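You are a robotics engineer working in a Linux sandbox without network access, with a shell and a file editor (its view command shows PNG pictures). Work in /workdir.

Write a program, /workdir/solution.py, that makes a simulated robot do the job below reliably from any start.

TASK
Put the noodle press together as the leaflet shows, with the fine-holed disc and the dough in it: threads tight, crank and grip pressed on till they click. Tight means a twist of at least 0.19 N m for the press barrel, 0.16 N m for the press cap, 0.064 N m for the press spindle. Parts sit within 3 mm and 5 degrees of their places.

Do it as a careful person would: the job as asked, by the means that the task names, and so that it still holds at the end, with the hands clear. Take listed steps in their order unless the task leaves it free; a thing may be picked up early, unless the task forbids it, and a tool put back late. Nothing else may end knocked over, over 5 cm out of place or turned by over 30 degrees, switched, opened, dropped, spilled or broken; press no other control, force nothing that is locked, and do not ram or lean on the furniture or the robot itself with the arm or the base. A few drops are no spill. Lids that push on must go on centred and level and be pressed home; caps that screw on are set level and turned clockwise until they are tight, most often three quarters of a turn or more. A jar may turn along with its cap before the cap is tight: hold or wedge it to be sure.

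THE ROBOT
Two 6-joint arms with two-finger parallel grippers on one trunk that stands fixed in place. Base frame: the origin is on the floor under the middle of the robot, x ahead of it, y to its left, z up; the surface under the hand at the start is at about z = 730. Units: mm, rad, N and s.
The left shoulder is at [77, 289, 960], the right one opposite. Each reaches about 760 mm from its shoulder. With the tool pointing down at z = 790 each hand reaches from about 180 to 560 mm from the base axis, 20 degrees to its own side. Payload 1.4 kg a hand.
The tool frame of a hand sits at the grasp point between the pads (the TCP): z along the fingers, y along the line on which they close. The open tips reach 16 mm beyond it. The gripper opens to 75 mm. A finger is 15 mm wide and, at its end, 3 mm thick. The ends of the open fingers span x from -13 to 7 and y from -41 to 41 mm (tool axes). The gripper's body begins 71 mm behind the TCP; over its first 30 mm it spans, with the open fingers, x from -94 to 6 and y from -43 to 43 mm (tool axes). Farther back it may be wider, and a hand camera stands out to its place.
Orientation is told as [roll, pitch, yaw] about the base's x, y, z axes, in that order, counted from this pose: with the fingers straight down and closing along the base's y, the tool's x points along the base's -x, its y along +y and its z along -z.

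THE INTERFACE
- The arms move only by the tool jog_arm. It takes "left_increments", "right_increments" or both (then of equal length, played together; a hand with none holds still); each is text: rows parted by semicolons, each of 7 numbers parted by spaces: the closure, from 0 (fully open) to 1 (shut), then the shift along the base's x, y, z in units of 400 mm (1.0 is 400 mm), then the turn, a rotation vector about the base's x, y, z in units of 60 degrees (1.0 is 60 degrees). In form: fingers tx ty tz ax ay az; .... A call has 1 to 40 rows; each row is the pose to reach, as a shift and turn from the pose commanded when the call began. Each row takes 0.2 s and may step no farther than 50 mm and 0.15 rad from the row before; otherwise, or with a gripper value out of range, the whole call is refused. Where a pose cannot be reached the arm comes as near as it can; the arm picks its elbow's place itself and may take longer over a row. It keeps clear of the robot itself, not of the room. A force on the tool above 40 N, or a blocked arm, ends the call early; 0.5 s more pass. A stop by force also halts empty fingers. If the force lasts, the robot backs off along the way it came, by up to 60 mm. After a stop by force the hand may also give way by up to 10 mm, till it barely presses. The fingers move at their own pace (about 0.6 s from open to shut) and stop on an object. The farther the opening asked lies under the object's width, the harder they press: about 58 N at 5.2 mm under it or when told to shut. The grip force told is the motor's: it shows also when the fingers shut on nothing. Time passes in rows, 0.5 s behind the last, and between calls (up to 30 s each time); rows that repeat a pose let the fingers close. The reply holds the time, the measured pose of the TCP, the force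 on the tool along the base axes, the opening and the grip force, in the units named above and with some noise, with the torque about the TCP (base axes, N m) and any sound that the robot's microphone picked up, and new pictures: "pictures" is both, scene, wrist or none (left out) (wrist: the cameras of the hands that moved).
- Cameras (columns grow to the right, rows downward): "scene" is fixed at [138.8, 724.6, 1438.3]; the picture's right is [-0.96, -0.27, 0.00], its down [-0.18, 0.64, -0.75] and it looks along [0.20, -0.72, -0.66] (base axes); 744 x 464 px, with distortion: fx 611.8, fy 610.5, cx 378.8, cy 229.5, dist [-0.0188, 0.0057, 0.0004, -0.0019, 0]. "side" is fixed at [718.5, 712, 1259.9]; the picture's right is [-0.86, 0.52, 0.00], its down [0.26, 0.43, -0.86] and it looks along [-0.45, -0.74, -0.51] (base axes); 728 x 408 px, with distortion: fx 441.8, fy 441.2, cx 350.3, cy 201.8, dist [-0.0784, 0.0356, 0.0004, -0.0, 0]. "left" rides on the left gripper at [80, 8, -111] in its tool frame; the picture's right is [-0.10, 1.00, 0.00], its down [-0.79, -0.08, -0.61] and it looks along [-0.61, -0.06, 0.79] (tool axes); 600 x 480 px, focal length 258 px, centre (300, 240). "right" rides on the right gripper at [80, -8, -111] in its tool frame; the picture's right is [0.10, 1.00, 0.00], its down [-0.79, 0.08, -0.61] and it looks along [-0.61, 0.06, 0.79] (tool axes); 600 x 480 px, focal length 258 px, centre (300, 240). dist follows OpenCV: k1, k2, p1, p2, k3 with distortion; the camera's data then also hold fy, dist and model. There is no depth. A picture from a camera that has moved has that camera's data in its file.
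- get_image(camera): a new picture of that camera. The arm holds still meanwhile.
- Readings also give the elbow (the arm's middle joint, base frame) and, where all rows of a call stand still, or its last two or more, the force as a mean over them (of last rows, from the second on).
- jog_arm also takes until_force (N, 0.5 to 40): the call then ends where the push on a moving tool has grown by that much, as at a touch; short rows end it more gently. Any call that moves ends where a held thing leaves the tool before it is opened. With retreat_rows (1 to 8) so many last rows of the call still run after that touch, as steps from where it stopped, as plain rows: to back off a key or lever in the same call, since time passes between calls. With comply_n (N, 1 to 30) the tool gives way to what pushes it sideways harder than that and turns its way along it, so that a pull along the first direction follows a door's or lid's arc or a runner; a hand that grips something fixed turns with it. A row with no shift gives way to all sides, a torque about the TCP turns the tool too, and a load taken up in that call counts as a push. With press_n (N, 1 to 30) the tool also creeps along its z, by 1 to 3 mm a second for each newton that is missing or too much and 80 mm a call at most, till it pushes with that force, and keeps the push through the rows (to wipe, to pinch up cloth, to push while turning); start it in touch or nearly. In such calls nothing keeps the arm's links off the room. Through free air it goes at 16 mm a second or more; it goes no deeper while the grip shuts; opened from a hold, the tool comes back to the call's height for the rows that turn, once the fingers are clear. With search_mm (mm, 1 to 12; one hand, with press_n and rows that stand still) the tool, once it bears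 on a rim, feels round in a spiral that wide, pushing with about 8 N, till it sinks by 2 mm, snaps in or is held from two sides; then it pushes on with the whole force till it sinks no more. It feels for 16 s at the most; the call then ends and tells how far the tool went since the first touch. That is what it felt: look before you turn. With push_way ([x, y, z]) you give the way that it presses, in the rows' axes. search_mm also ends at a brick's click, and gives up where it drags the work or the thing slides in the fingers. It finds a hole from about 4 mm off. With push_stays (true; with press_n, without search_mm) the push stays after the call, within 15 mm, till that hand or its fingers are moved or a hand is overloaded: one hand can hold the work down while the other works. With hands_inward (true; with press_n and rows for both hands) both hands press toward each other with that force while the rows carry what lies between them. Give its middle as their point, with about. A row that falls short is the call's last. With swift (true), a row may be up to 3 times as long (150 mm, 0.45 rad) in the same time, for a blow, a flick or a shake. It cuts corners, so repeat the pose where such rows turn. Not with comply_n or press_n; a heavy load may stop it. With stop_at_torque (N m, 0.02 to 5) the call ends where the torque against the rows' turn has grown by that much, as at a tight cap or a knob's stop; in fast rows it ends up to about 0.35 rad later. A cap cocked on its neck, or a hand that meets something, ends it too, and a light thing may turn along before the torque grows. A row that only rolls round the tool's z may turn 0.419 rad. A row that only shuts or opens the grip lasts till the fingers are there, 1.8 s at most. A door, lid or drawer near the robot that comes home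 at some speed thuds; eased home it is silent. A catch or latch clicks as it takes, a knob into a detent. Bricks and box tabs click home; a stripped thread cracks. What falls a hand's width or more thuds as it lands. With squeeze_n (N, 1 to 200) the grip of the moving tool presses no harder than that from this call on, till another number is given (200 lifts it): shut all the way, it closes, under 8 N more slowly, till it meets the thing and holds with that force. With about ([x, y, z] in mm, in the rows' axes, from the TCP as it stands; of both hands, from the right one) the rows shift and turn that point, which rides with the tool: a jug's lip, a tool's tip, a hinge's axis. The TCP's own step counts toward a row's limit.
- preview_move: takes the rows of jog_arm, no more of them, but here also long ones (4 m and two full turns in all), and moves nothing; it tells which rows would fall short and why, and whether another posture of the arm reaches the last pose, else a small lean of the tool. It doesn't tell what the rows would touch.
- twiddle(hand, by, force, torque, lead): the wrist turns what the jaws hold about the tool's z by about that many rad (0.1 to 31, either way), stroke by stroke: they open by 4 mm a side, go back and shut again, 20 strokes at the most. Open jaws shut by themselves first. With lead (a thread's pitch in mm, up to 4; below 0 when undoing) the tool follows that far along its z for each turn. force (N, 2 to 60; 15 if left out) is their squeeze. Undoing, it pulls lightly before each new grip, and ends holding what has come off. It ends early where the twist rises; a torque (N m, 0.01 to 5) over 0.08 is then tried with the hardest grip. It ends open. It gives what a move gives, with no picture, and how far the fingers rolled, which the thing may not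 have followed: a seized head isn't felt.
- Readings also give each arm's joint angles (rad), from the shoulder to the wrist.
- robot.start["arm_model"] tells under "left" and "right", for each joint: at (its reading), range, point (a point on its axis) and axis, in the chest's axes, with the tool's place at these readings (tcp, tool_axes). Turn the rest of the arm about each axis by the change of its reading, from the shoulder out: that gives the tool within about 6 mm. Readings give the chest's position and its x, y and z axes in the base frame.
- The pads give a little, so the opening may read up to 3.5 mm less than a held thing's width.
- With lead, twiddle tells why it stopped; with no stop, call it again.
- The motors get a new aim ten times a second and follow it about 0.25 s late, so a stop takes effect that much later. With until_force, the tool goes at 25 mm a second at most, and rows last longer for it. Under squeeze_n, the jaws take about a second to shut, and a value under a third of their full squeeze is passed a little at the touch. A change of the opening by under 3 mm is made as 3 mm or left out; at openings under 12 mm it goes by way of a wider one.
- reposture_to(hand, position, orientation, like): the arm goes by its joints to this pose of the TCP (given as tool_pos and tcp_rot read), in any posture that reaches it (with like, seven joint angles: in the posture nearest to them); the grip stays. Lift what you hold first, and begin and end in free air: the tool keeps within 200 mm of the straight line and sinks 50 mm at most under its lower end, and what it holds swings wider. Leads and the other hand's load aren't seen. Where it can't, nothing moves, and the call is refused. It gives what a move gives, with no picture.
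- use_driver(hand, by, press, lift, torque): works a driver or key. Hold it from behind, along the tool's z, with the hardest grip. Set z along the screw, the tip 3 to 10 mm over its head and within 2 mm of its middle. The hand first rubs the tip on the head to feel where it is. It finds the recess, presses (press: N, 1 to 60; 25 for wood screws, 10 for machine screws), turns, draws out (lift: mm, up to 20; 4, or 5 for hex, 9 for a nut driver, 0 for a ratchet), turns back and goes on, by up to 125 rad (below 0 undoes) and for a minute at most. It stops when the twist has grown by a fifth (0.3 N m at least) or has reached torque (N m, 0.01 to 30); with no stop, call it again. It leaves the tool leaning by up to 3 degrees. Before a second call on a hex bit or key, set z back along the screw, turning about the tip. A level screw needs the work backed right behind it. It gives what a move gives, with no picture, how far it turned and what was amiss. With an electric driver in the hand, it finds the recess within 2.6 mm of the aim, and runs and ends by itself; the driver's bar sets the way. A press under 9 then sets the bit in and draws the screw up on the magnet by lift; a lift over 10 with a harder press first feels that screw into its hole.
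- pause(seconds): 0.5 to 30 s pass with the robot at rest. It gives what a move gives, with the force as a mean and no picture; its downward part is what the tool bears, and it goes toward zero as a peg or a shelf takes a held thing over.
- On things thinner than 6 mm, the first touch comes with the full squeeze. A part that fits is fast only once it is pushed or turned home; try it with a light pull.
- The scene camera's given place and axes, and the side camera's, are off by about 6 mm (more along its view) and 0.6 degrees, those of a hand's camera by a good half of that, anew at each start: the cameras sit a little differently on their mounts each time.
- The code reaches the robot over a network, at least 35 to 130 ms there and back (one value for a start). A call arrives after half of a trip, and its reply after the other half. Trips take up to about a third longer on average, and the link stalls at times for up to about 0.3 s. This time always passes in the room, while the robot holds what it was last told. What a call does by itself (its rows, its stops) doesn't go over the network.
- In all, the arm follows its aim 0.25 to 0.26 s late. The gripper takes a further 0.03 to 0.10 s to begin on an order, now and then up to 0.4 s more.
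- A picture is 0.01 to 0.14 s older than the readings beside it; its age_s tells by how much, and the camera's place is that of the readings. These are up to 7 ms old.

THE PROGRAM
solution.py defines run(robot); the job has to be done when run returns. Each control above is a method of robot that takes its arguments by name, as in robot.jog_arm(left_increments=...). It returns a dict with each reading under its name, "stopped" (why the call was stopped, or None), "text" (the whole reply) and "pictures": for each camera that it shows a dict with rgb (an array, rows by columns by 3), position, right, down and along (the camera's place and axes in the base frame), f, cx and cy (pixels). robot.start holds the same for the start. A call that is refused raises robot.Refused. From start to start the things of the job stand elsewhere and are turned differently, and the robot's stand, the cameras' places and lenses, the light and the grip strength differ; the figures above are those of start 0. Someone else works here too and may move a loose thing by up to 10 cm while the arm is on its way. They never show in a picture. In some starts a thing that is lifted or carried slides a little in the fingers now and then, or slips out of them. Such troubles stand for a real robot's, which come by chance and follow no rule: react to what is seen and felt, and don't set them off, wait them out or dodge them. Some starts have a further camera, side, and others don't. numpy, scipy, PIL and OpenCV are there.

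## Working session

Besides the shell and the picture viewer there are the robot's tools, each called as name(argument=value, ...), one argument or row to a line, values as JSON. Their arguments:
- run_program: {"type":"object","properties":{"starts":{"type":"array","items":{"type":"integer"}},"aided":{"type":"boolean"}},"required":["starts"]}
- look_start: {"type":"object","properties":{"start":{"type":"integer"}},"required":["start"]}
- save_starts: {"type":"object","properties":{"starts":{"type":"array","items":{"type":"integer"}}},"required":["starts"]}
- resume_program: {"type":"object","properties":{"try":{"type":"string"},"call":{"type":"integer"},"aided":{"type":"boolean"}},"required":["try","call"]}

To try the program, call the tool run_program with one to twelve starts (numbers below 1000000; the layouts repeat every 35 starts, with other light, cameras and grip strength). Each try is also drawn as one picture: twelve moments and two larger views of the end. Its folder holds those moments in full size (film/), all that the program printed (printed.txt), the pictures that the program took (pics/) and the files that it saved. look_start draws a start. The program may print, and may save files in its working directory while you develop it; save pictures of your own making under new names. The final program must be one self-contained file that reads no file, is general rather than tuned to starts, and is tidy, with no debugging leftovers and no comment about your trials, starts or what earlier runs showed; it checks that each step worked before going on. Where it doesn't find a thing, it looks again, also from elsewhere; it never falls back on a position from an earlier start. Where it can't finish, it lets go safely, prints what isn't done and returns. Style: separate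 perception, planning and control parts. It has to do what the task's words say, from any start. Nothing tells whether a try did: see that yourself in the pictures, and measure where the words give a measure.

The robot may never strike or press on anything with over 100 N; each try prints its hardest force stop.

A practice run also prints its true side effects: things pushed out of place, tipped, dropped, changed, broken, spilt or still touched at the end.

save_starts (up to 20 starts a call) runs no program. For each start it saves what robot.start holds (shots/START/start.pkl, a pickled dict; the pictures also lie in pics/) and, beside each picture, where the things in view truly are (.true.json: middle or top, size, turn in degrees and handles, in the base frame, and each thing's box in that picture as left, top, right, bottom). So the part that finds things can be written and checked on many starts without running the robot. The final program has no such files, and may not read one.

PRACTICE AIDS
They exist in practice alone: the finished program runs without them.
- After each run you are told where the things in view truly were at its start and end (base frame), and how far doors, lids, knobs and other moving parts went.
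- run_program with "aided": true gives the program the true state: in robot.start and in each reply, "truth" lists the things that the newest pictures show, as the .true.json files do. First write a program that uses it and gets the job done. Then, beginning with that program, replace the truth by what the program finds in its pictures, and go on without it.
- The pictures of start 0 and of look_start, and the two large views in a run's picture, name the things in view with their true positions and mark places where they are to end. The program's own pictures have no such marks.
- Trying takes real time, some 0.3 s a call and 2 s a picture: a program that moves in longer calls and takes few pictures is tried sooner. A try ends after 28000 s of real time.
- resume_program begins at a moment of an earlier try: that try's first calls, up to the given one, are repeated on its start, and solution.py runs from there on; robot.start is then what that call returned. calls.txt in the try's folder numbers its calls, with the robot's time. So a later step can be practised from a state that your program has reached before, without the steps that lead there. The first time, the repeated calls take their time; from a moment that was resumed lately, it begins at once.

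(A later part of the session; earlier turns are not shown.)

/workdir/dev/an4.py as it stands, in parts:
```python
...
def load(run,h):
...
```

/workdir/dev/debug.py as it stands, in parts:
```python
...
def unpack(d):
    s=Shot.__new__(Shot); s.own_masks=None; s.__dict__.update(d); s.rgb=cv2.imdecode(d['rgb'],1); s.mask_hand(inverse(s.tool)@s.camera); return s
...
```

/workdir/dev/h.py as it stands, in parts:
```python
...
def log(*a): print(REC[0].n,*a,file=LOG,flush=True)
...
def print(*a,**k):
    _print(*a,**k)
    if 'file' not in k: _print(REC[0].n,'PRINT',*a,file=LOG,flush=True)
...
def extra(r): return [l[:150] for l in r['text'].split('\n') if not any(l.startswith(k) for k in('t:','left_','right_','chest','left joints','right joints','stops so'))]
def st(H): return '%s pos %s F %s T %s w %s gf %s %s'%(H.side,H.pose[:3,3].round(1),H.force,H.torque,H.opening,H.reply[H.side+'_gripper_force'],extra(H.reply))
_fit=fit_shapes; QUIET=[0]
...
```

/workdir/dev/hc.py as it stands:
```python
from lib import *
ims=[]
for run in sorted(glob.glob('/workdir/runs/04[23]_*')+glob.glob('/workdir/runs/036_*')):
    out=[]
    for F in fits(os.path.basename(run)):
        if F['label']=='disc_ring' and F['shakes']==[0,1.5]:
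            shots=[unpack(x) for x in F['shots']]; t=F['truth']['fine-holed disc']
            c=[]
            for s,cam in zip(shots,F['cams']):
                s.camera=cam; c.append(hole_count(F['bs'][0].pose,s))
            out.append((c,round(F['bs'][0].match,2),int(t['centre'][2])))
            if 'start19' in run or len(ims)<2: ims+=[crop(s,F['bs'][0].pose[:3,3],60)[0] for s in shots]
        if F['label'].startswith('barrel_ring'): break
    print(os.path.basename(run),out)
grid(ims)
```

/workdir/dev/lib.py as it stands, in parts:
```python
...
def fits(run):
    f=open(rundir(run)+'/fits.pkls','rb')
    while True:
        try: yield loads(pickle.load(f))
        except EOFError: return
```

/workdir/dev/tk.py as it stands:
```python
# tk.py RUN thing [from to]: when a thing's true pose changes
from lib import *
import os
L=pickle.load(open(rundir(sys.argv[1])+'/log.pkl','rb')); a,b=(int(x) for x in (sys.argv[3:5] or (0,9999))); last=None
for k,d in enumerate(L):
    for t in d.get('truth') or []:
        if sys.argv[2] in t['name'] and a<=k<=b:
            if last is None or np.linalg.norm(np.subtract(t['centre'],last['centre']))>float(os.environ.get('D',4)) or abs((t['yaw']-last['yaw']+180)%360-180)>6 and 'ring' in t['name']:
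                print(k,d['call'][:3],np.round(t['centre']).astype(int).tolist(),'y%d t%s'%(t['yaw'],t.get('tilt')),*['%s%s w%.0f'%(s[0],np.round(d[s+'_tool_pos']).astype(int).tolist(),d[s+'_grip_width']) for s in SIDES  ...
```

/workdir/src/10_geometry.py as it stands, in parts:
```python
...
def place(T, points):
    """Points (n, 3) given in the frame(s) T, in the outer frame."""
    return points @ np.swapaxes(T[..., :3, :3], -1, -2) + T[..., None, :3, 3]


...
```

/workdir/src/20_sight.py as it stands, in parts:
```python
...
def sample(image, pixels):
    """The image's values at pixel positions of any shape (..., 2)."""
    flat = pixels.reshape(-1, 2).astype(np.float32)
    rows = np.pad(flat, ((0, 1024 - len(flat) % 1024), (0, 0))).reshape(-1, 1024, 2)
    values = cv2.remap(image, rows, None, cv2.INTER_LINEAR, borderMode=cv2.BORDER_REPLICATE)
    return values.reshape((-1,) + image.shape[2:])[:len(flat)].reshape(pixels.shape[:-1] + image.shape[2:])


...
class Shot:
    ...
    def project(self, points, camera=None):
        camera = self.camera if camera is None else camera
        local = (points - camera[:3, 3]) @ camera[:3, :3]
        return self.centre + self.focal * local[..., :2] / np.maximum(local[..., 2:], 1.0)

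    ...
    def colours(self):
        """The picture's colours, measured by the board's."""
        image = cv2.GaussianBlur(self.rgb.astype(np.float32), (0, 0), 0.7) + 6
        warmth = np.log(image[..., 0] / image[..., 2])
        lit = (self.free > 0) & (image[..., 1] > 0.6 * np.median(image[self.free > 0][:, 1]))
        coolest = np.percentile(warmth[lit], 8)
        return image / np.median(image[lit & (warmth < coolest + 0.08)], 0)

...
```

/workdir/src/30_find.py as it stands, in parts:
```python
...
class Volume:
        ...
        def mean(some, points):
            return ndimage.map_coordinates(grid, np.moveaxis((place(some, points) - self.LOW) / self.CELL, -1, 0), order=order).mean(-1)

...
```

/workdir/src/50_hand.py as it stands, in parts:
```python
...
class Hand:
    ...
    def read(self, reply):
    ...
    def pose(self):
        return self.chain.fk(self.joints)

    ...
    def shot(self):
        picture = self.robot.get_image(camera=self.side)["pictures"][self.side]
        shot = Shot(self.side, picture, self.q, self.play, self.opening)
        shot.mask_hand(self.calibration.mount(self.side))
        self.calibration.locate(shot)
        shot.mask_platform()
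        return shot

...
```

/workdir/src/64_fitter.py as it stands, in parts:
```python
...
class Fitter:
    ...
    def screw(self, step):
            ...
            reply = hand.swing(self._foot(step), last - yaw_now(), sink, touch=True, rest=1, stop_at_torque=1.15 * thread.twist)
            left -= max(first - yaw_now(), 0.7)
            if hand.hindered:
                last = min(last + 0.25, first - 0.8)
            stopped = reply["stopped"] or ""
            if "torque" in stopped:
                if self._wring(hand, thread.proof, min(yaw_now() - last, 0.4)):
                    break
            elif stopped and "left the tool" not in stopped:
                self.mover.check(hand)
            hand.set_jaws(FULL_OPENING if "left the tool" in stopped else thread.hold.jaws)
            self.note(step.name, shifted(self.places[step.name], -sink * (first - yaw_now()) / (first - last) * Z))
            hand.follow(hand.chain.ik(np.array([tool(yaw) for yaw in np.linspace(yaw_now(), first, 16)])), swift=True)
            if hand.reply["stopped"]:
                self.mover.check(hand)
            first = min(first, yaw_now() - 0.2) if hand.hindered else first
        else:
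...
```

run_program(
  starts=[15,18,20,25,26,28,29,30,33,34],
  aided=true,
)

```text
start 15: the program ran to its end; ended at 1499 s after 818 calls; force stops 0; side effects: pr ring is still touched; picture: runs/044_start15/film.png
truly, at the start (base frame, mm): fine-holed disc middle [329.0, 135.0, 753.0], turned -90.0 degrees; dough roll middle [532.0, -13.0, 783.0], turned 140.0 degrees; press piston middle [464.0, 267.0, 754.0], turned -90.0 degrees; press barrel middle [374.0, -500.0, 767.0], turned 136.0 degrees; press cap middle [302.0, -70.0, 757.0], turned 145.0 degrees; press spindle middle [509.0, -410.0, 801.0], turned -90.0 degrees; press crank middle [399.0, -415.0, 764.0], turned -90.0 degrees; wooden crank grip middle [270.0, 10.0, 753.0], turned -51.0 degrees; star disc middle [329.0, 50.0, 753.0], turned -90.0 degrees; blue parts board middle [419.0, -120.0, 753.0], turned -90.0 degrees; press ring middle [459.0, -90.0, 751.0], turned -90.0 degrees; ribbon disc middle [329.0, 220.0, 753.0], turned -90.0 degrees
truly, at the end (base frame, mm): fine-holed disc middle [326.0, -238.0, 747.0], turned -36.0 degrees; dough roll middle [325.0, -239.0, 789.0], turned 126.0 degrees; press piston middle [326.0, -237.0, 842.0], turned -157.0 degrees; press barrel middle [326.0, -238.0, 804.0], turned 60.0 degrees; press cap middle [326.0, -238.0, 864.0], turned -66.0 degrees; press spindle middle [481.0, -270.0, 751.0], turned 62.0 degrees; press crank middle [399.0, -416.0, 764.0], turned -90.0 degrees; wooden crank grip middle [270.0, 10.0, 753.0], turned -51.0 degrees; blue parts board middle [419.0, -120.0, 753.0], turned -90.0 degrees; press ring middle [344.0, -191.0, 751.0], turned -111.0 degrees; star disc middle [329.0, 50.0, 753.0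], turned -90.0 degrees; ribbon disc middle [329.0, 220.0, 753.0], turned -90.0 degrees; noodle press leaflet middle [737.0, 98.0, 863.0], turned -91.0 degrees
Trouble with the spindle: the right hand was stopped (the spindle slipped out).
Trouble with the spindle: the jaws closed to 0 mm on the spindle.
Trouble with the spindle: the jaws closed to 0 mm on the spindle.
Trouble with the spindle: the jaws closed to 0 mm on the spindle.
Trouble with the spindle: the jaws closed to 0 mm on the spindle.
Trouble with the spindle: the jaws closed to 0 mm on the spindle.

start 18: the program ran to its end; ended at 1340 s after 708 calls; force stops 0; side effects: pr ring is still touched; picture: runs/044_start18/film.png
truly, at the start (base frame, mm): fine-holed disc middle [329.0, 235.0, 753.0], turned -90.0 degrees; dough roll middle [477.0, 128.0, 783.0], turned -88.0 degrees; press piston middle [565.0, 122.0, 754.0], turned 51.0 degrees; press barrel middle [261.0, -155.0, 767.0], turned 40.0 degrees; press cap middle [277.0, -269.0, 757.0], turned -179.0 degrees; press spindle middle [509.0, -310.0, 801.0], turned -90.0 degrees; press crank middle [399.0, -315.0, 764.0], turned -90.0 degrees; wooden crank grip middle [251.0, 31.0, 753.0], turned -83.0 degrees; star disc middle [329.0, 150.0, 753.0], turned -90.0 degrees; press ring middle [459.0, 10.0, 751.0], turned -90.0 degrees; blue parts board middle [419.0, -20.0, 753.0], turned -90.0 degrees; ribbon disc middle [329.0, 320.0, 753.0], turned -90.0 degrees
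truly, at the end (base frame, mm): fine-holed disc middle [283.0, -149.0, 747.0], turned -117.0 degrees; dough roll middle [283.0, -151.0, 789.0], turned -108.0 degrees; press piston middle [282.0, -150.0, 842.0], turned 6.0 degrees; press barrel middle [283.0, -150.0, 804.0], turned -95.0 degrees; press cap middle [283.0, -150.0, 864.0], turned 47.0 degrees; press spindle middle [498.0, -305.0, 782.0], turned 0.0 degrees; press crank middle [399.0, -316.0, 764.0], turned -90.0 degrees; wooden crank grip middle [251.0, 30.0, 753.0], turned -83.0 degrees; press ring middle [299.0, -102.0, 751.0], turned -109.0 degrees; blue parts board middle [419.0, -20.0, 753.0], turned -90.0 degrees; star disc middle [329.0, 150.0, 753.0], turned -90.0 degrees; ribbon disc middle [329.0, 320.0, 753.0], turned -90.0 degrees
Trouble with the disc: the barrel is not where it was.
Trouble with the spindle: the right hand was stopped (the spindle slipped out).
Trouble with the spindle: the jaws closed to 0 mm on the spindle.
Trouble with the spindle: the jaws closed to 0 mm on the spindle.
Trouble with the spindle: the jaws closed to 0 mm on the spindle.
Trouble with the spindle: the jaws closed to 0 mm on the spindle.

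start 20: the program ran to its end; ended at 1413 s after 715 calls; force stops 0; side effects: none; picture: runs/044_start20/film.png
truly, at the start (base frame, mm): fine-holed disc middle [429.0, 285.0, 753.0], turned -90.0 degrees; dough roll middle [638.0, -18.0, 783.0], turned 142.0 degrees; press piston middle [356.0, 96.0, 754.0], turned 178.0 degrees; press barrel middle [467.0, 114.0, 767.0], turned 87.0 degrees; press cap middle [361.0, -34.0, 757.0], turned -130.0 degrees; press spindle middle [609.0, -260.0, 801.0], turned -90.0 degrees; press crank middle [499.0, -265.0, 764.0], turned -90.0 degrees; wooden crank grip middle [593.0, -360.0, 753.0], turned 34.0 degrees; star disc middle [429.0, 200.0, 753.0], turned -90.0 degrees; blue parts board middle [519.0, 30.0, 753.0], turned -90.0 degrees; press ring middle [559.0, 60.0, 751.0], turned -90.0 degrees; ribbon disc middle [429.0, 370.0, 753.0], turned -90.0 degrees; dish brush middle [-50.0, -648.0, 930.0], turned 180.0 degrees
truly, at the end (base frame, mm): fine-holed disc middle [380.0, -249.0, 747.0], turned -133.0 degrees; dough roll middle [380.0, -248.0, 789.0], turned 131.0 degrees; press piston middle [380.0, -249.0, 842.0], turned -131.0 degrees; press barrel middle [381.0, -249.0, 804.0], turned -7.0 degrees; press cap middle [381.0, -249.0, 864.0], turned 32.0 degrees; press spindle middle [381.0, -249.0, 916.0], turned -77.0 degrees; press crank middle [356.0, -255.0, 978.0], turned -166.0 degrees; wooden crank grip middle [330.0, -261.0, 990.0], turned -112.0 degrees; ribbon disc middle [429.0, 370.0, 753.0], turned -90.0 degrees; press ring middle [396.0, -201.0, 751.0], turned -107.0 degrees; star disc middle [429.0, 200.0, 753.0], turned -90.0 degrees; dish brush middle [-50.0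, -648.0, 930.0], turned 180.0 degrees
Trouble with the cap: the cap is not where it was.
Trouble with the crank: the right hand was stopped (the crank slipped out).
The noodle press is put together.

start 25: the program ran to its end; ended at 1317 s after 709 calls; force stops 0; side effects: none; picture: runs/044_start25/film.png
truly, at the start (base frame, mm): fine-holed disc middle [379.0, 85.0, 753.0], turned -90.0 degrees; dough roll middle [624.0, 0.0, 783.0], turned 121.0 degrees; press piston middle [446.0, 166.0, 754.0], turned -19.0 degrees; press barrel middle [635.0, -259.0, 767.0], turned 140.0 degrees; press cap middle [355.0, -112.0, 757.0], turned 82.0 degrees; press spindle middle [559.0, -460.0, 801.0], turned -90.0 degrees; press crank middle [449.0, -465.0, 764.0], turned -90.0 degrees; wooden crank grip middle [587.0, -140.0, 753.0], turned -35.0 degrees; star disc middle [379.0, 0.0, 753.0], turned -90.0 degrees; ribbon disc middle [379.0, 170.0, 753.0], turned -90.0 degrees; blue parts board middle [469.0, -170.0, 753.0], turned -90.0 degrees; press ring middle [509.0, -140.0, 751.0], turned -90.0 degrees
truly, at the end (base frame, mm): fine-holed disc middle [426.0, -238.0, 747.0], turned -18.0 degrees; dough roll middle [424.0, -238.0, 789.0], turned 98.0 degrees; press piston middle [425.0, -238.0, 842.0], turned -68.0 degrees; press barrel middle [426.0, -238.0, 804.0], turned 109.0 degrees; press cap middle [426.0, -238.0, 864.0], turned -115.0 degrees; press spindle middle [426.0, -238.0, 916.0], turned -67.0 degrees; press crank middle [402.0, -247.0, 978.0], turned -158.0 degrees; wooden crank grip middle [377.0, -257.0, 990.0], turned -125.0 degrees; press ring middle [431.0, -188.0, 751.0], turned -96.0 degrees; ribbon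 disc middle [379.0, 169.0, 753.0], turned -90.0 degrees; blue parts board middle [469.0, -171.0, 753.0], turned -90.0 degrees
Trouble with the crank: the right hand was stopped (the crank slipped out).
The noodle press is put together.

start 26: the program ran to its end; ended at 1452 s after 776 calls; force stops 0; side effects: pr ring is still touched; picture: runs/044_start26/film.png
truly, at the start (base frame, mm): fine-holed disc middle [279.0, 235.0, 753.0], turned -90.0 degrees; dough roll middle [370.0, 181.0, 783.0], turned 2.0 degrees; press piston middle [298.0, -9.0, 754.0], turned -39.0 degrees; press barrel middle [415.0, -171.0, 767.0], turned 129.0 degrees; press cap middle [510.0, 17.0, 757.0], turned -108.0 degrees; press spindle middle [459.0, -310.0, 801.0], turned -90.0 degrees; press crank middle [349.0, -315.0, 764.0], turned -90.0 degrees; wooden crank grip middle [335.0, -214.0, 753.0], turned -71.0 degrees; star disc middle [279.0, 150.0, 753.0], turned -90.0 degrees; press ring middle [409.0, 10.0, 751.0], turned -90.0 degrees; blue parts board middle [369.0, -20.0, 753.0], turned -90.0 degrees; ribbon disc middle [279.0, 320.0, 753.0], turned -90.0 degrees
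truly, at the end (base frame, mm): fine-holed disc middle [230.0, -80.0, 747.0], turned -28.0 degrees; dough roll middle [231.0, -80.0, 789.0], turned 29.0 degrees; press piston middle [232.0, -79.0, 842.0], turned -107.0 degrees; press barrel middle [231.0, -79.0, 804.0], turned -111.0 degrees; press cap middle [231.0, -79.0, 864.0], turned 112.0 degrees; press spindle middle [432.0, -219.0, 801.0], turned -87.0 degrees; press crank middle [349.0, -316.0, 764.0], turned -90.0 degrees; wooden crank grip middle [335.0, -215.0, 753.0], turned -71.0 degrees; press ring middle [237.0, -29.0, 751.0], turned -96.0 degrees; star disc middle [279.0, 149.0, 753.0], turned -90.0 degrees; blue parts board middle [369.0, -20.0, 753.0], turned -90.0 degrees; ribbon disc middle [279.0, 319.0, 753.0], turned -90.0 degrees
Trouble with the spindle: the right hand was stopped (the spindle slipped out).
Trouble with the spindle: the jaws closed to 0 mm on the spindle.
Trouble with the spindle: the jaws closed to 0 mm on the spindle.
Trouble with the spindle: the jaws closed to 0 mm on the spindle.
Trouble with the spindle: the jaws closed to 0 mm on the spindle.
Trouble with the spindle: the jaws closed to 0 mm on the spindle.

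start 28: the program ran to its end; ended at 1198 s after 669 calls; force stops 0; side effects: none; picture: runs/044_start28/film.png
truly, at the start (base frame, mm): fine-holed disc middle [429.0, 185.0, 753.0], turned -90.0 degrees; dough roll middle [490.0, 236.0, 783.0], turned 10.0 degrees; press piston middle [431.0, -21.0, 754.0], turned 59.0 degrees; press barrel middle [434.0, -142.0, 767.0], turned 43.0 degrees; press cap middle [377.0, -363.0, 757.0], turned 143.0 degrees; press spindle middle [609.0, -360.0, 801.0], turned -90.0 degrees; press crank middle [499.0, -365.0, 764.0], turned -90.0 degrees; wooden crank grip middle [503.0, -153.0, 753.0], turned -170.0 degrees; star disc middle [429.0, 100.0, 753.0], turned -90.0 degrees; blue parts board middle [519.0, -70.0, 753.0], turned -90.0 degrees; press ring middle [559.0, -40.0, 751.0], turned -90.0 degrees; ribbon disc middle [429.0, 270.0, 753.0], turned -90.0 degrees
truly, at the end (base frame, mm): fine-holed disc middle [481.0, -253.0, 747.0], turned -56.0 degrees; dough roll middle [490.0, 236.0, 783.0], turned 10.0 degrees; press piston middle [431.0, -21.0, 754.0], turned 59.0 degrees; press barrel middle [481.0, -459.0, 797.0], turned 162.0 degrees; press cap middle [377.0, -363.0, 757.0], turned 143.0 degrees; press spindle middle [609.0, -360.0, 801.0], turned -90.0 degrees; press crank middle [499.0, -365.0, 764.0], turned -90.0 degrees; wooden crank grip middle [503.0, -153.0, 753.0], turned -170.0 degrees; press ring middle [443.0, -219.0, 751.0], turned -42.0 degrees; blue parts board middle [519.0, -70.0, 753.0], turned -90.0 degrees; ribbon disc middle [429.0, 270.0, 753.0], turned -90.0 degrees; star disc middle [429.0, 100.0, 753.0], turned -90.0 degrees
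Trouble with the disc: the disc does not sit in its place.
Trouble with the disc: the disc does not sit in its place.
Trouble with the disc: the disc does not sit in its place.
Trouble with the disc: the disc does not sit in its place.
Trouble with the disc: the disc does not sit in its place.
Trouble with the disc: the disc does not sit in its place.

start 29: the program ran to its end; ended at 1540 s after 827 calls; force stops 0; side effects: none; picture: runs/044_start29/film.png
truly, at the start (base frame, mm): fine-holed disc middle [379.0, 135.0, 753.0], turned -90.0 degrees; dough roll middle [486.0, 195.0, 783.0], turned -108.0 degrees; press piston middle [374.0, -20.0, 754.0], turned 53.0 degrees; press barrel middle [431.0, -105.0, 767.0], turned 29.0 degrees; press cap middle [605.0, -237.0, 757.0], turned -179.0 degrees; press spindle middle [559.0, -410.0, 801.0], turned -90.0 degrees; press crank middle [449.0, -415.0, 764.0], turned -90.0 degrees; wooden crank grip middle [434.0, -193.0, 753.0], turned 64.0 degrees; ribbon disc middle [379.0, 220.0, 753.0], turned -90.0 degrees; blue parts board middle [469.0, -120.0, 753.0], turned -90.0 degrees; press ring middle [509.0, -90.0, 751.0], turned -90.0 degrees; star disc middle [379.0, 50.0, 753.0], turned -90.0 degrees
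truly, at the end (base frame, mm): fine-holed disc middle [338.0, -178.0, 747.0], turned -114.0 degrees; dough roll middle [339.0, -176.0, 789.0], turned -141.0 degrees; press piston middle [339.0, -177.0, 842.0], turned 42.0 degrees; press barrel middle [340.0, -177.0, 804.0], turned -22.0 degrees; press cap middle [340.0, -177.0, 864.0], turned 16.0 degrees; press spindle middle [340.0, -177.0, 916.0], turned -171.0 degrees; press crank middle [364.0, -172.0, 978.0], turned 11.0 degrees; wooden crank grip middle [391.0, -167.0, 990.0], turned -123.0 degrees; ribbon disc middle [379.0, 220.0, 753.0], turned -90.0 degrees; press ring middle [325.0, -129.0, 751.0], turned -73.0 degrees; blue parts board middle [469.0, -120.0, 753.0], turned -90.0 degrees
Trouble with the cap: the cap is not where it was.
Trouble with the spindle: the right hand was stopped (the spindle slipped out).
The noodle press is put together.

start 30: the program ran to its end; ended at 1437 s after 743 calls; force stops 0; side effects: none; picture: runs/044_start30/film.png
truly, at the start (base frame, mm): fine-holed disc middle [229.0, 235.0, 753.0], turned -90.0 degrees; dough roll middle [288.0, -39.0, 783.0], turned -176.0 degrees; press piston middle [477.0, 90.0, 754.0], turned -139.0 degrees; press barrel middle [438.0, -60.0, 767.0], turned 80.0 degrees; press cap middle [420.0, -167.0, 757.0], turned -71.0 degrees; press spindle middle [409.0, -310.0, 801.0], turned -90.0 degrees; press crank middle [299.0, -315.0, 764.0], turned -90.0 degrees; wooden crank grip middle [223.0, 66.0, 753.0], turned -173.0 degrees; star disc middle [229.0, 150.0, 753.0], turned -90.0 degrees; press ring middle [359.0, 10.0, 751.0], turned -90.0 degrees; blue parts board middle [319.0, -20.0, 753.0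], turned -90.0 degrees; ribbon disc middle [229.0, 320.0, 753.0], turned -90.0 degrees; stock pot lid middle [654.0, -550.0, 944.0], turned -78.0 degrees
truly, at the end (base frame, mm): fine-holed disc middle [244.0, -119.0, 747.0], turned -27.0 degrees; dough roll middle [243.0, -117.0, 789.0], turned 159.0 degrees; press piston middle [243.0, -118.0, 842.0], turned 165.0 degrees; press barrel middle [243.0, -119.0, 804.0], turned -15.0 degrees; press cap middle [243.0, -119.0, 864.0], turned 120.0 degrees; press spindle middle [243.0, -119.0, 916.0], turned -59.0 degrees; press crank middle [242.0, -167.0, 756.0], turned -158.0 degrees; wooden crank grip middle [223.0, 66.0, 753.0], turned -173.0 degrees; ribbon disc middle [229.0, 320.0, 753.0], turned -90.0 degrees; star disc middle [229.0, 150.0, 753.0], turned -90.0 degrees; press ring middle [256.0, -71.0, 751.0], turned -105.0 degrees; stock pot lid middle [654.0, -550.0, 944.0], turned -78.0 degrees
Trouble with the crank: the right hand was stopped (the crank slipped out).
Trouble with the crank: no hand can bring the crank to its place.
Trouble with the crank: no hand can bring the crank to its place.
Trouble with the crank: no hand can bring the crank to its place.
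Trouble with the crank: no hand can bring the crank to its place.
Trouble with the crank: no hand can bring the crank to its place.

start 33: the program ran to its end; ended at 1245 s after 658 calls; force stops 0; side effects: none; picture: runs/044_start33/film.png
truly, at the start (base frame, mm): fine-holed disc middle [279.0, 135.0, 753.0], turned -90.0 degrees; dough roll middle [529.0, 73.0, 783.0], turned 119.0 degrees; press piston middle [472.0, 252.0, 754.0], turned -11.0 degrees; press barrel middle [497.0, -316.0, 767.0], turned 65.0 degrees; press cap middle [302.0, -81.0, 757.0], turned -143.0 degrees; press spindle middle [459.0, -410.0, 801.0], turned -90.0 degrees; press crank middle [349.0, -415.0, 764.0], turned -90.0 degrees; wooden crank grip middle [470.0, -153.0, 753.0], turned -155.0 degrees; star disc middle [279.0, 50.0, 753.0], turned -90.0 degrees; ribbon disc middle [279.0, 220.0, 753.0], turned -90.0 degrees; blue parts board middle [369.0, -120.0, 753.0], turned -90.0 degrees; press ring middle [409.0, -90.0, 751.0], turned -90.0 degrees
truly, at the end (base frame, mm): fine-holed disc middle [345.0, -239.0, 747.0], turned -48.0 degrees; dough roll middle [343.0, -239.0, 789.0], turned 79.0 degrees; press piston middle [344.0, -238.0, 842.0], turned -70.0 degrees; press barrel middle [344.0, -239.0, 804.0], turned 35.0 degrees; press cap middle [344.0, -239.0, 864.0], turned 2.0 degrees; press spindle middle [344.0, -239.0, 916.0], turned -173.0 degrees; press crank middle [319.0, -242.0, 978.0], turned -173.0 degrees; wooden crank grip middle [292.0, -245.0, 990.0], turned -124.0 degrees; ribbon disc middle [279.0, 220.0, 753.0], turned -90.0 degrees; press ring middle [359.0, -191.0, 751.0], turned -107.0 degrees; blue parts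 board middle [369.0, -120.0, 753.0], turned -90.0 degrees; star disc middle [279.0, 50.0, 753.0], turned -90.0 degrees
Trouble with the spindle: the right hand was stopped (the spindle slipped out).
The noodle press is put together.

start 34: the program ran to its end; ended at 1357 s after 696 calls; force stops 0; side effects: none; picture: runs/044_start34/film.png
truly, at the start (base frame, mm): fine-holed disc middle [279.0, 235.0, 753.0], turned -90.0 degrees; dough roll middle [575.0, 23.0, 771.0], turned -14.0 degrees; press piston middle [434.0, 193.0, 754.0], turned -96.0 degrees; press barrel middle [507.0, -88.0, 767.0], turned 96.0 degrees; press cap middle [375.0, -405.0, 757.0], turned -32.0 degrees; press spindle middle [459.0, -310.0, 801.0], turned -90.0 degrees; press crank middle [349.0, -315.0, 764.0], turned -90.0 degrees; wooden crank grip middle [531.0, -162.0, 753.0], turned 84.0 degrees; star disc middle [279.0, 150.0, 753.0], turned -90.0 degrees; press ring middle [409.0, 10.0, 751.0], turned -90.0 degrees; blue parts board middle [369.0, -20.0, 753.0], turned -90.0 degrees; ribbon disc middle [279.0, 320.0, 753.0], turned -90.0 degrees; noodle press leaflet middle [731.0, 199.0, 863.0], turned -87.0 degrees
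truly, at the end (base frame, mm): fine-holed disc middle [292.0, -132.0, 747.0], turned -58.0 degrees; dough roll middle [293.0, -130.0, 789.0], turned -26.0 degrees; press piston middle [293.0, -132.0, 842.0], turned -115.0 degrees; press barrel middle [293.0, -132.0, 804.0], turned -59.0 degrees; press cap middle [293.0, -132.0, 864.0], turned -152.0 degrees; press spindle middle [293.0, -132.0, 916.0], turned 17.0 degrees; press crank middle [269.0, -140.0, 978.0], turned -162.0 degrees; wooden crank grip middle [243.0, -148.0, 990.0], turned -157.0 degrees; ribbon disc middle [279.0, 320.0, 753.0], turned -90.0 degrees; star disc middle [279.0, 150.0, 753.0], turned -90.0 degrees; press ring middle [308.0, -84.0, 751.0], turned -107.0 degrees
Trouble with the spindle: the right hand was stopped (the spindle slipped out).
Trouble with the spindle: the spindle is not where it was.
The noodle press is put together.
```

```bash
cd /workdir; for s in 15 18 26; do echo == $s; grep -v "  fit\|MARK\|push -0" runs/044_start$s/log.txt | cut -c1-300 | sed -n '/DROP/,$p' | head -9; python3 dev/tk.py 044_start$s spindle | tail -5; done; echo; grep "inspect" runs/044_start28/log.txt | cut -c1-150 | head -5
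```

```text
== 15
509 DROP spindle right pos [ 358.4 -248.7 1011.8] F [2.7 0.1 0.7] T [-0.02 -0.04 -0.05] w 20.9 gf 57.2 []
512 PRINT Trouble with the spindle: the right hand was stopped (the spindle slipped out).
559 stock missing ['spindle'] {'spare disc 1': ([329, 222, 746], 1.66), 'spare disc 2': ([332, 50, 749], 1.66), 'grip': ([274, 11, 754], 1.44), 'crank': ([409, -413, 760], 1.35)}
566   press [ 332.3 -235.   743.2] 131.0 spindle [462, -309, 751] y-121 t86 [734, 768]; ring [341, -189, 751] y-107 t0 [742, 761]
568   press [ 333.1 -235.1  742.5] 131.0 spindle [462, -309, 751] y-121 t86 [734, 768]; ring [341, -189, 751] y-107 t0 [742, 761]
570 PRINT Trouble with the spindle: the jaws closed to 0 mm on the spindle.
583 inspect spindle None spindle [462, -309, 751] y-121 t86 [734, 768]; ring [341, -189, 751] y-107 t0 [742, 761]
625 stock missing [] {'spare disc 1': ([329, 222, 746], 1.66), 'spare disc 2': ([332, 50, 749], 1.66), 'grip': ([273, 10, 755], 1.44), 'crank': ([408, -412, 760], 1.35), 'spindle': ([470, -306, 750], 0.82)}
625 plan spindle [('right', 75, 103, 12, [333, -236, 873], 1)]
507 jog [507, -409, 846] y-90 t1 l[240, 399, 984] w75 r[509, -408, 889] w21
509 jog [353, -250, 966] y-66 t1 l[240, 399, 984] w75 r[352, -248, 1008] w21
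510 jog [462, -309, 751] y-121 t86 l[240, 399, 984] w75 r[351, -248, 1010] w27
630 jog [476, -283, 751] y66 t86 l[239, 399, 981] w75 r[503, -334, 782] w0
631 jog [481, -270, 751] y62 t86 l[239, 398, 980] w75 r[503, -334, 783] w0
== 18
455 DROP spindle right pos [ 501.  -290.6  912.5] F [ 1.3 -1.5 -1.7] T [ 0.05 -0.03  0.06] w 21.0 gf 54.3 []
458 PRINT Trouble with the spindle: the right hand was stopped (the spindle slipped out).
505 stock missing ['spindle'] {'spare disc 0': ([331, 152, 748], 1.68), 'spare disc 2': ([332, 324, 747], 1.64), 'grip': ([253, 32, 756], 1.66), 'crank': ([400, -314, 758], 1.35)}
512   press [ 283.  -145.6  742.2] 131.0 spindle [498, -305, 782] y-1 t90 [769, 796]; ring [297, -101, 751] y-107 t0 [742, 761]
514   press [ 283.4 -146.   742.4] 131.0 spindle [498, -305, 782] y-1 t90 [769, 796]; ring [297, -101, 751] y-107 t0 [742, 761]
516 PRINT Trouble with the spindle: the jaws closed to 0 mm on the spindle.
529 inspect spindle None spindle [498, -305, 782] y0 t90 [769, 796]; ring [297, -101, 751] y-107 t0 [742, 761]
569 stock missing ['spindle'] {'spare disc 0': ([331, 152, 748], 1.68), 'spare disc 2': ([332, 324, 747], 1.64), 'grip': ([254, 33, 756], 1.66), 'crank': ([400, -311, 757], 1.35)}
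576   press [ 284.2 -145.5  742.8] 131.0 spindle [498, -305, 782] y0 t90 [769, 796]; ring [297, -101, 751] y-108 t0 [742, 761]
0 sta [509, -310, 801] y-90 t0 l[324, 95, 962] w75 r[374, -198, 962] w75
453 jog [509, -311, 851] y-90 t1 l[238, 394, 989] w75 r[510, -314, 896] w21
455 jog [500, -290, 870] y-88 t1 l[238, 394, 989] w75 r[501, -290, 914] w21
456 jog [498, -305, 782] y-1 t90 l[238, 394, 989] w75 r[500, -290, 914] w27
== 26
442 DROP spindle right pos [ 436.  -213.3  948.3] F [-1.1 -0.1 -4.2] T [ 0.08 -0.01  0.05] w 20.6 gf 56.8 []
445 PRINT Trouble with the spindle: the right hand was stopped (the spindle slipped out).
492 stock missing ['spindle'] {'spare disc 0': ([279, 152, 746], 1.66), 'spare disc 2': ([277, 324, 747], 1.61), 'grip': ([341, -211, 752], 1.67), 'crank': ([355, -311, 760], 1.27)}
501   press [231.1 -70.6 742.8] 131.0 spindle [431, -218, 801] y-87 t0 [742, 861]; ring [236, -28, 751] y-96 t0 [742, 761]
503   press [229.9 -69.5 742.6] 131.0 spindle [431, -218, 801] y-87 t0 [742, 861]; ring [236, -28, 751] y-96 t0 [742, 761]
505 PRINT Trouble with the spindle: the jaws closed to 0 mm on the spindle.
518 inspect spindle None spindle [431, -218, 801] y-87 t0 [742, 861]; ring [236, -28, 751] y-96 t0 [742, 761]
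560 stock missing ['spindle'] {'spare disc 0': ([279, 152, 746], 1.66), 'spare disc 2': ([277, 324, 747], 1.61), 'grip': ([341, -211, 751], 1.67), 'crank': ([355, -311, 759], 1.27)}
568   press [230.6 -68.8 742.9] 131.0 spindle [431, -218, 801] y-87 t0 [742, 861]; ring [236, -28, 751] y-96 t0 [742, 761]
0 sta [459, -310, 801] y-90 t0 l[261, 84, 995] w75 r[303, -140, 1006] w75
440 jog [457, -310, 851] y-90 t1 l[243, 399, 986] w75 r[458, -311, 895] w21
442 jog [430, -217, 904] y-87 t1 l[243, 399, 986] w75 r[431, -217, 948] w21
443 jog [431, -218, 802] y-87 t0 l[243, 399, 986] w75 r[431, -218, 951] w27

98 inspect disc (array([-0.2, -0.4,  5.4]), array([-0.2,  1.3, -0.1]), 'yaw 87.7') disc [558, -91, 747] y-104 t0 [746, 748]; ring [559, -40, 751] y-90
136 inspect disc (array([ 0.4, -0.2, 16.4]), array([0.8, 0.4, 0.1]), 'yaw 85.3') disc [560, -89, 747] y-106 t0 [746, 748]; ring [563, -38, 751] y-93 t
156 inspect disc (array([ 0.6,  2.1, 18.9]), array([ 1.4, -3. ,  0. ]), 'yaw 90.7') disc [414, -268, 747] y-100 t0 [746, 748]; ring [412, -218, 751] y
203 inspect disc (array([-0.4,  1.5, 19.4]), array([-2.2,  0.8,  0.1]), 'yaw 90.7') disc [414, -268, 747] y-100 t0 [746, 748]; ring [412, -218, 751] y
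238 inspect disc (array([-0.8,  1.6, 19.4]), array([-2.4,  0.3,  0. ]), 'yaw 86.7') disc [413, -269, 747] y-104 t0 [746, 748]; ring [414, -219, 751] y
```

```bash
cd /workdir/dev; sed -i "s#glob.glob('/workdir/runs/04\[23\]_\*')+glob.glob('/workdir/runs/036_\*')#glob.glob('/workdir/runs/044_*')#; s/if 'start19' in run or len(ims)<2/if 'start28' in run and len(ims)<8/" hc.py; OMP_NUM_THREADS=1 python3 hc.py
```

```text
044_start15 [([37, 37], 0.81, 747)]
044_start18 [([37, 38], 0.85, 747)]
044_start20 [([37, 37], 0.88, 747)]
044_start25 [([37, 37], 0.82, 747)]
044_start26 [([37, 37], 0.86, 747)]
044_start28 [([37, 41], 0.74, 747), ([57, 21], 0.63, 747), ([40, 34], 0.64, 747), ([40, 27], 0.59, 747), ([42, 28], 0.62, 747), ([44, 30], 0.65, 747), ([44, 29], 0.63, 747), ([44, 31], 0.64, 747), ([44, 31], 0.61, 747), ([42, 33], 0.58, 747), ([47, 30], 0.63, 747), ([45, 30], 0.66, 747), ([48, 31], 0.62, 747), ([47, 31], 0.62, 747), ([42, 31], 0.65, 747), ([41, 29], 0.62, 747), ([42, 30], 0.64, 747)]
044_start29 [([37, 37], 0.94, 747)]
044_start30 [([37, 37], 0.8, 747)]
044_start33 [([37, 37], 0.88, 747)]
044_start34 [([37, 41], 0.8, 747)]
```

View /workdir/dev/v/a.jpg

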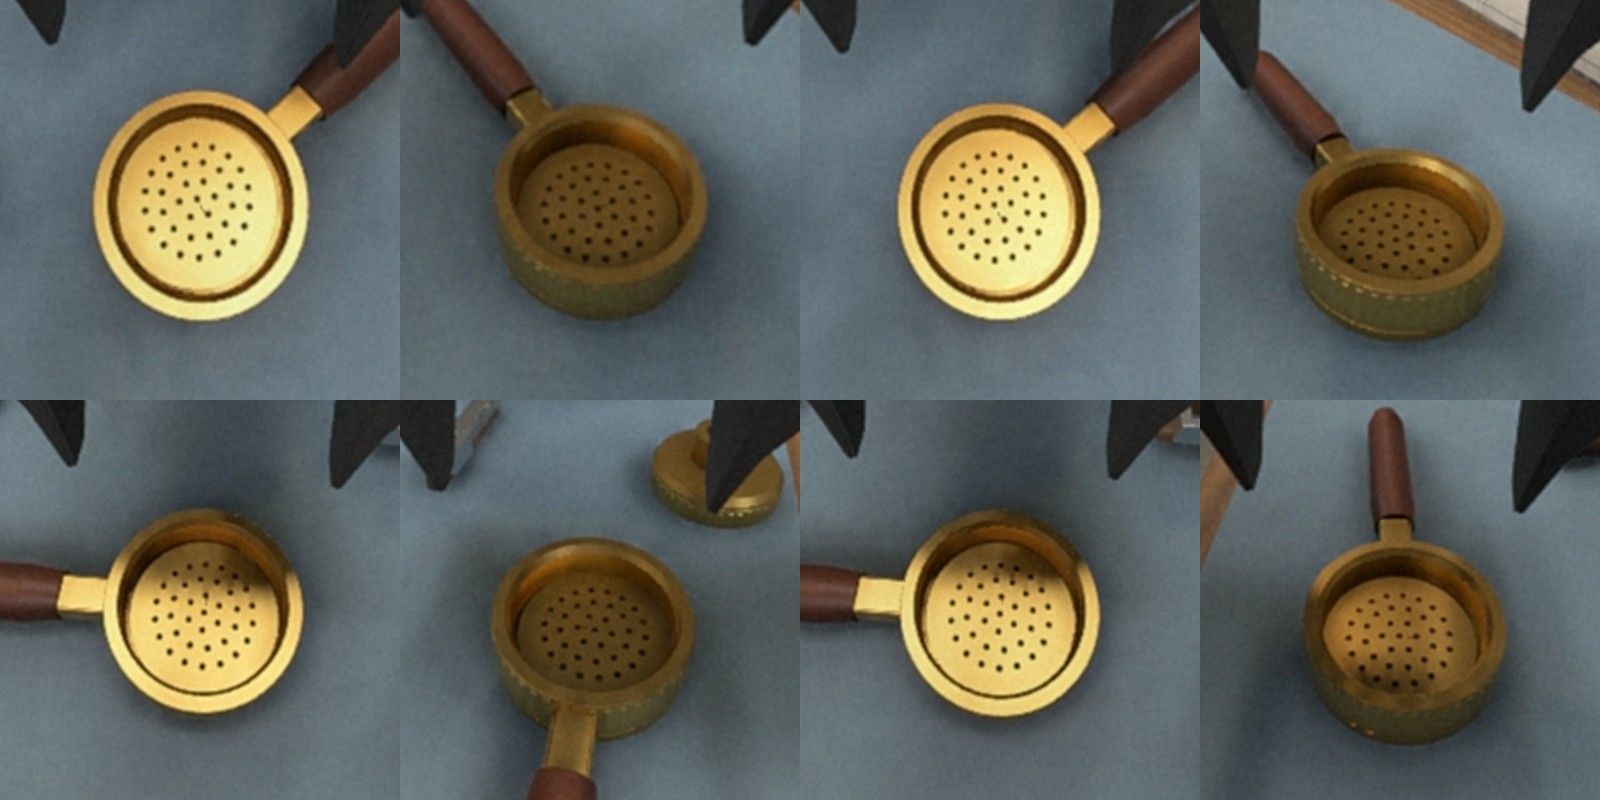

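```bash
cd /workdir/dev; cat > hc.py <<'EOF'
from lib import *
def hole_spots(disc, shot):
    line = np.arange(-21, 21.1, 0.35)
    face = np.stack(np.meshgrid(line, line, [2.3], indexing="ij"), -1)[:, :, 0]
    light = np.log(sample(shot.colours[..., 1], shot.project(place(disc, face))))
    dark = cv2.morphologyEx(light, cv2.MORPH_BLACKHAT, np.ones((15, 15))) * (np.hypot(face[..., 0], face[..., 1]) < 21)
    spots = cv2.connectedComponentsWithStats(np.uint8(dark > max(0.05, 0.45 * np.percentile(dark, 99))), connectivity=4)[3]
    return 0.35 * spots[1:, ::-1] - 21
ims=[]
for run in sorted(glob.glob('/workdir/runs/04[234]_*')+glob.glob('/workdir/runs/03[56]_*')+glob.glob('/workdir/runs/027_start15')):
    out=[]
    try:
      for F in fits(os.path.basename(run)):
        if F['label']=='disc_ring' and F['shakes']==[0,1.5] and len(out)<3:
            shots=[unpack(x) for x in F['shots']]; t=F['truth']['fine-holed disc']
            c=''
            for s,cam in zip(shots,F['cams']):
                s.camera=cam; p=hole_spots(F['bs'][1].pose@pose(4.8*Z),s); r=np.linalg.norm(p-p.mean(0),axis=1)
                c+='%d:%.1f '%(len(p),np.linalg.norm(p.mean(0)))
            out.append(c+'z%d t%d'%(t['centre'][2],t['tilt']))
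        if F['label'].startswith('barrel_ring'): break
    except Exception as e: out.append(repr(e)[:40])
    print(os.path.basename(run),out)
print(np.sort(r).round(1))
EOF
OMP_NUM_THREADS=1 python3 hc.py
```

```text
027_start15 ["FileNotFoundError(2, 'No such file or di"]
035_start10 []
035_start13 ['37:1.0 37:1.0 z747 t0']
035_start19 ['37:0.8 38:1.0 z747 t0']
035_start2 ['37:1.0 37:0.7 z747 t0']
035_start21 ['37:0.2 37:0.5 z747 t0']
035_start22 ['37:0.3 38:0.3 z747 t0']
035_start3 ['37:1.0 46:3.3 z747 t0']
035_start32 ['37:0.8 37:1.2 z747 t0']
035_start4 ['37:0.7 37:0.4 z747 t0']
035_start9 ['37:0.2 37:0.1 z747 t0']
036_start10 ['37:0.2 37:0.4 z747 t0']
036_start11 ['38:1.0 37:0.5 z747 t0']
036_start14 ['37:0.0 37:0.4 z747 t0']
036_start2 ['37:0.5 37:0.1 z747 t0']
036_start23 ['37:1.1 37:1.0 z747 t0']
036_start24 ['38:0.5 37:0.3 z747 t0']
036_start27 ['37:0.7 37:0.4 z747 t0']
036_start3 ['37:1.4 39:1.9 z747 t0']
036_start31 ['37:0.6 37:0.2 z747 t0']
036_start8 ['37:0.6 37:0.2 z747 t0']
042_start350 ['37:0.5 38:0.4 z747 t0']
042_start351 ['37:0.5 37:0.6 z747 t0']
042_start355 ['37:0.3 40:1.4 z747 t0']
042_start356 ['37:1.2 37:0.9 z747 t0']
042_start357 ['37:0.8 37:1.0 z747 t0']
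042_start362 ['37:1.1 37:0.7 z747 t0']
042_start366 ['37:0.0 37:0.2 z747 t0']
042_start367 ['37:0.8 37:0.4 z747 t0']
042_start373 ['37:0.8 37:0.9 z747 t0']
042_start381 ['37:0.8 37:1.0 z747 t0']
043_start0 ['37:0.4 37:0.4 z747 t0']
043_start1 ['37:0.3 37:0.5 z747 t0']
043_start19 ['5:8.8 8:8.0 z754 t26']
043_start4 ['37:0.3 37:0.5 z747 t0']
043_start6 ['8:9.1 10:9.5 z761 t1', '8:1.9 8:11.6 z755 t29', '11:8.7 15:4.8 z755 t29']
043_start7 ['3:9.0 23:2.5 z753 t24', '5:9.5 14:1.9 z752 t23', '2:9.2 16:5.7 z752 t23']
044_start15 ['37:0.6 37:0.3 z747 t0']
044_start18 ['37:0.6 37:0.3 z747 t0']
044_start20 ['37:0.5 37:0.1 z747 t0']
044_start25 ['37:0.8 37:0.7 z747 t0']
044_start26 ['37:0.7 37:1.0 z747 t0']
044_start28 ['37:1.0 37:0.7 z747 t0', '37:1.2 36:0.3 z747 t0', '37:0.9 37:1.4 z747 t0']
044_start29 ['37:1.0 37:1.2 z747 t0']
044_start30 ['37:1.0 37:1.2 z747 t0']
044_start33 ['37:0.6 37:0.4 z747 t0']
044_start34 ['37:0.9 37:1.1 z747 t0']
[ 0.1  5.3  5.4  5.4  5.5  5.5  5.5 10.8 10.9 10.9 10.9 10.9 10.9 11.  11.  11.  11.  11.1 11.1 16.  16.1 16.1 16.2 16.2 16.2 16.2 16.2 16.2 16.2 16.3 16.3 16.3 16.3 16.3 16.3 16.3 16.4]
```

```bash
cd /workdir; cat dev/sl.py; python3 dev/sl.py 03 042 2>&1 | cut -c1-200 | tail -40
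```

```text
from lib import *
import re
NAMES={'ring':'press ring','disc':'fine-holed disc','barrel':'press barrel','dough':'dough roll','piston':'press piston','cap':'press cap','spindle':'press spindle','crank':'press crank','grip':'wooden crank grip'}
for run in sorted(sum([glob.glob('/workdir/runs/%s_start*'%a) for a in sys.argv[1:]],[])):
    try: T=open(run+'/log.txt').read(); S=re.findall(r'^(\d+) PRINT.*the (\w+) slipped out',T,re.M)
    except Exception: continue
    if not S: continue
    L=pickle.load(open(run+'/log.pkl','rb'))
    for n,name in S:
        n=int(n); d=L[min(n,len(L)-1)]; side=re.search(r'^%d PRINT.*the (left|right) hand'%n,T,re.M).group(1)
        before=[t for e in L[:n] for t in e.get('truth') or [] if t['name']==NAMES[name]][-1]
        after=[t for e in L[n:n+40] for t in e.get('truth') or [] if t['name']==NAMES[name]]
        a=after[-1] if after else None
        print(run.split('/')[-1].replace('_start','_'),n,name,'tool',np.round(d[side+'_tool_pos']).astype(int).tolist(),'->',a and (np.round(a['centre']).astype(int).tolist(),'tilt',a['tilt']))
042_350 227 piston tool [446, 184, 841] -> ([418, 225, 754], 'tilt', 0)
042_350 280 piston tool [416, 223, 804] -> ([414, 224, 754], 'tilt', 0)
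042_355 403 cap tool [458, -433, 907] -> ([464, -426, 871], 'tilt', 0)
042_362 352 cap tool [378, -116, 878] -> ([370, -77, 765], 'tilt', 19)
042_362 407 cap tool [481, 94, 802] -> ([460, 35, 757], 'tilt', 0)
042_366 124 barrel tool [403, -74, 886] -> ([404, 11, 797], 'tilt', 0)
```

```bash
cd /workdir; cat > dev/sl2.py <<'EOF'
from lib import *
import re
NAMES={'ring':'press ring','disc':'fine-holed disc','barrel':'press barrel','dough':'dough roll','piston':'press piston','cap':'press cap','spindle':'press spindle','crank':'press crank','grip':'wooden crank grip'}
for run in sorted(glob.glob('/workdir/runs/0[234]*_start*')):
    try: T=open(run+'/log.txt').read(); S=re.findall(r'^(\d+) PRINT.*the (left|right) hand.*the (\w+) slipped out',T,re.M)
    except Exception: continue
    if not S: continue
    L=pickle.load(open(run+'/log.pkl','rb'))
    for n,side,name in S:
        n=int(n)
        if any(0<=n-int(k)<6 for k in re.findall(r'^(\d+) DROP',T,re.M)): continue
        k=n
        while k>0 and not (L[k][side+'_gripper_force']>2 and L[k-1][side+'_gripper_force']<=2 and k<n): k-=1
        last=lambda nm,e0,e1:([t for e in L[e0:e1] for t in e.get('truth') or [] if t['name']==NAMES[nm]] or [None])[-1]
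        a,r=last(name,n,n+40),last('ring',0,n); y=np.radians(r['yaw']); ax=np.array(r['centre'][:2])+50*np.array([np.cos(y),np.sin(y)])
        print(run.split('/')[-1].replace('_start','_'),n,name,'t %.0f'%L[n]['t'],'held %.1f-%.1f s'%(L[n-1]['t']-L[k]['t'],L[n]['t']-L[k]['t']),'calls',n-k,'tool from axis %.0f'%np.linalg.norm(L[n][side+'_tool_pos'][:2]-ax),a and 'lands %.0f'%np.linalg.norm(a['centre'][:2]-ax), 'left' in L[n]['text'] and 'left the tool' in L[n]['text'])
EOF
cd dev; python3 sl2.py
```

```text
Traceback (most recent call last):
  File "/workdir/dev/sl2.py", line 13, in <module>
    while k>0 and not (L[k][side+'_gripper_force']>2 and L[k-1][side+'_gripper_force']<=2 and k<n): k-=1
                                                         ~~~~~~^^^^^^^^^^^^^^^^^^^^^^^
KeyError: 'right_gripper_force'
```

```bash
cd /workdir/dev; python3 - <<'EOF'
s=open('sl2.py').read()
s=s.replace("    for n,side,name in S:","    for i in range(1,len(L)):\n        for key,v in L[i-1].items():\n            if key!='truth' and key!='text': L[i].setdefault(key,v)\n    for n,side,name in S:")
open('sl2.py','w').write(s)
EOF
python3 sl2.py
```

```text
033_22 302 piston t 638 held 1.5-4.1 s calls 3 tool from axis 220 lands 248 True
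033_22 726 crank t 1451 held 0.0-1.6 s calls 1 tool from axis 149 lands 163 True
033_4 355 piston t 671 held 32.2-36.6 s calls 23 tool from axis 357 lands 316 True
033_4 408 piston t 762 held 1.3-5.9 s calls 3 tool from axis 20 lands 124 True
035_21 51 ring t 104 held 1.4-5.1 s calls 3 tool from axis 76 lands 56 True
035_21 328 dough t 631 held 24.4-27.3 s calls 17 tool from axis 5 lands 1 True
035_21 435 piston t 827 held 1.4-4.0 s calls 3 tool from axis 385 lands 448 True
036_24 284 dough t 502 held 0.0-1.2 s calls 1 tool from axis 287 lands 282 True
036_24 337 dough t 588 held 0.0-1.2 s calls 1 tool from axis 272 lands 269 True
036_24 682 crank t 1221 held 1.4-3.6 s calls 3 tool from axis 197 lands 204 True
036_3 106 barrel t 207 held 1.4-5.4 s calls 3 tool from axis 138 lands 215 True
036_3 406 piston t 735 held 1.5-4.2 s calls 3 tool from axis 222 lands 256 True
036_3 495 cap t 883 held 1.3-4.1 s calls 3 tool from axis 158 lands 172 True
036_3 763 crank t 1388 held 0.0-1.6 s calls 1 tool from axis 109 lands 118 True
036_31 49 ring t 96 held 0.0-1.6 s calls 1 tool from axis 2 lands 47 True
036_8 612 grip t 1153 held 1.4-3.1 s calls 3 tool from axis 164 lands 169 True
042_350 227 piston t 450 held 1.4-4.2 s calls 3 tool from axis 406 lands 436 True
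042_350 280 piston t 539 held 0.0-1.5 s calls 1 tool from axis 434 lands 434 True
042_355 403 cap t 734 held 22.6-24.9 s calls 16 tool from axis 8 lands 1 True
042_362 352 cap t 634 held 1.4-4.5 s calls 3 tool from axis 117 lands 153 True
042_362 407 cap t 743 held 1.5-4.7 s calls 3 tool from axis 350 lands 287 True
042_366 124 barrel t 241 held 1.3-4.3 s calls 3 tool from axis 151 lands 229 True
```

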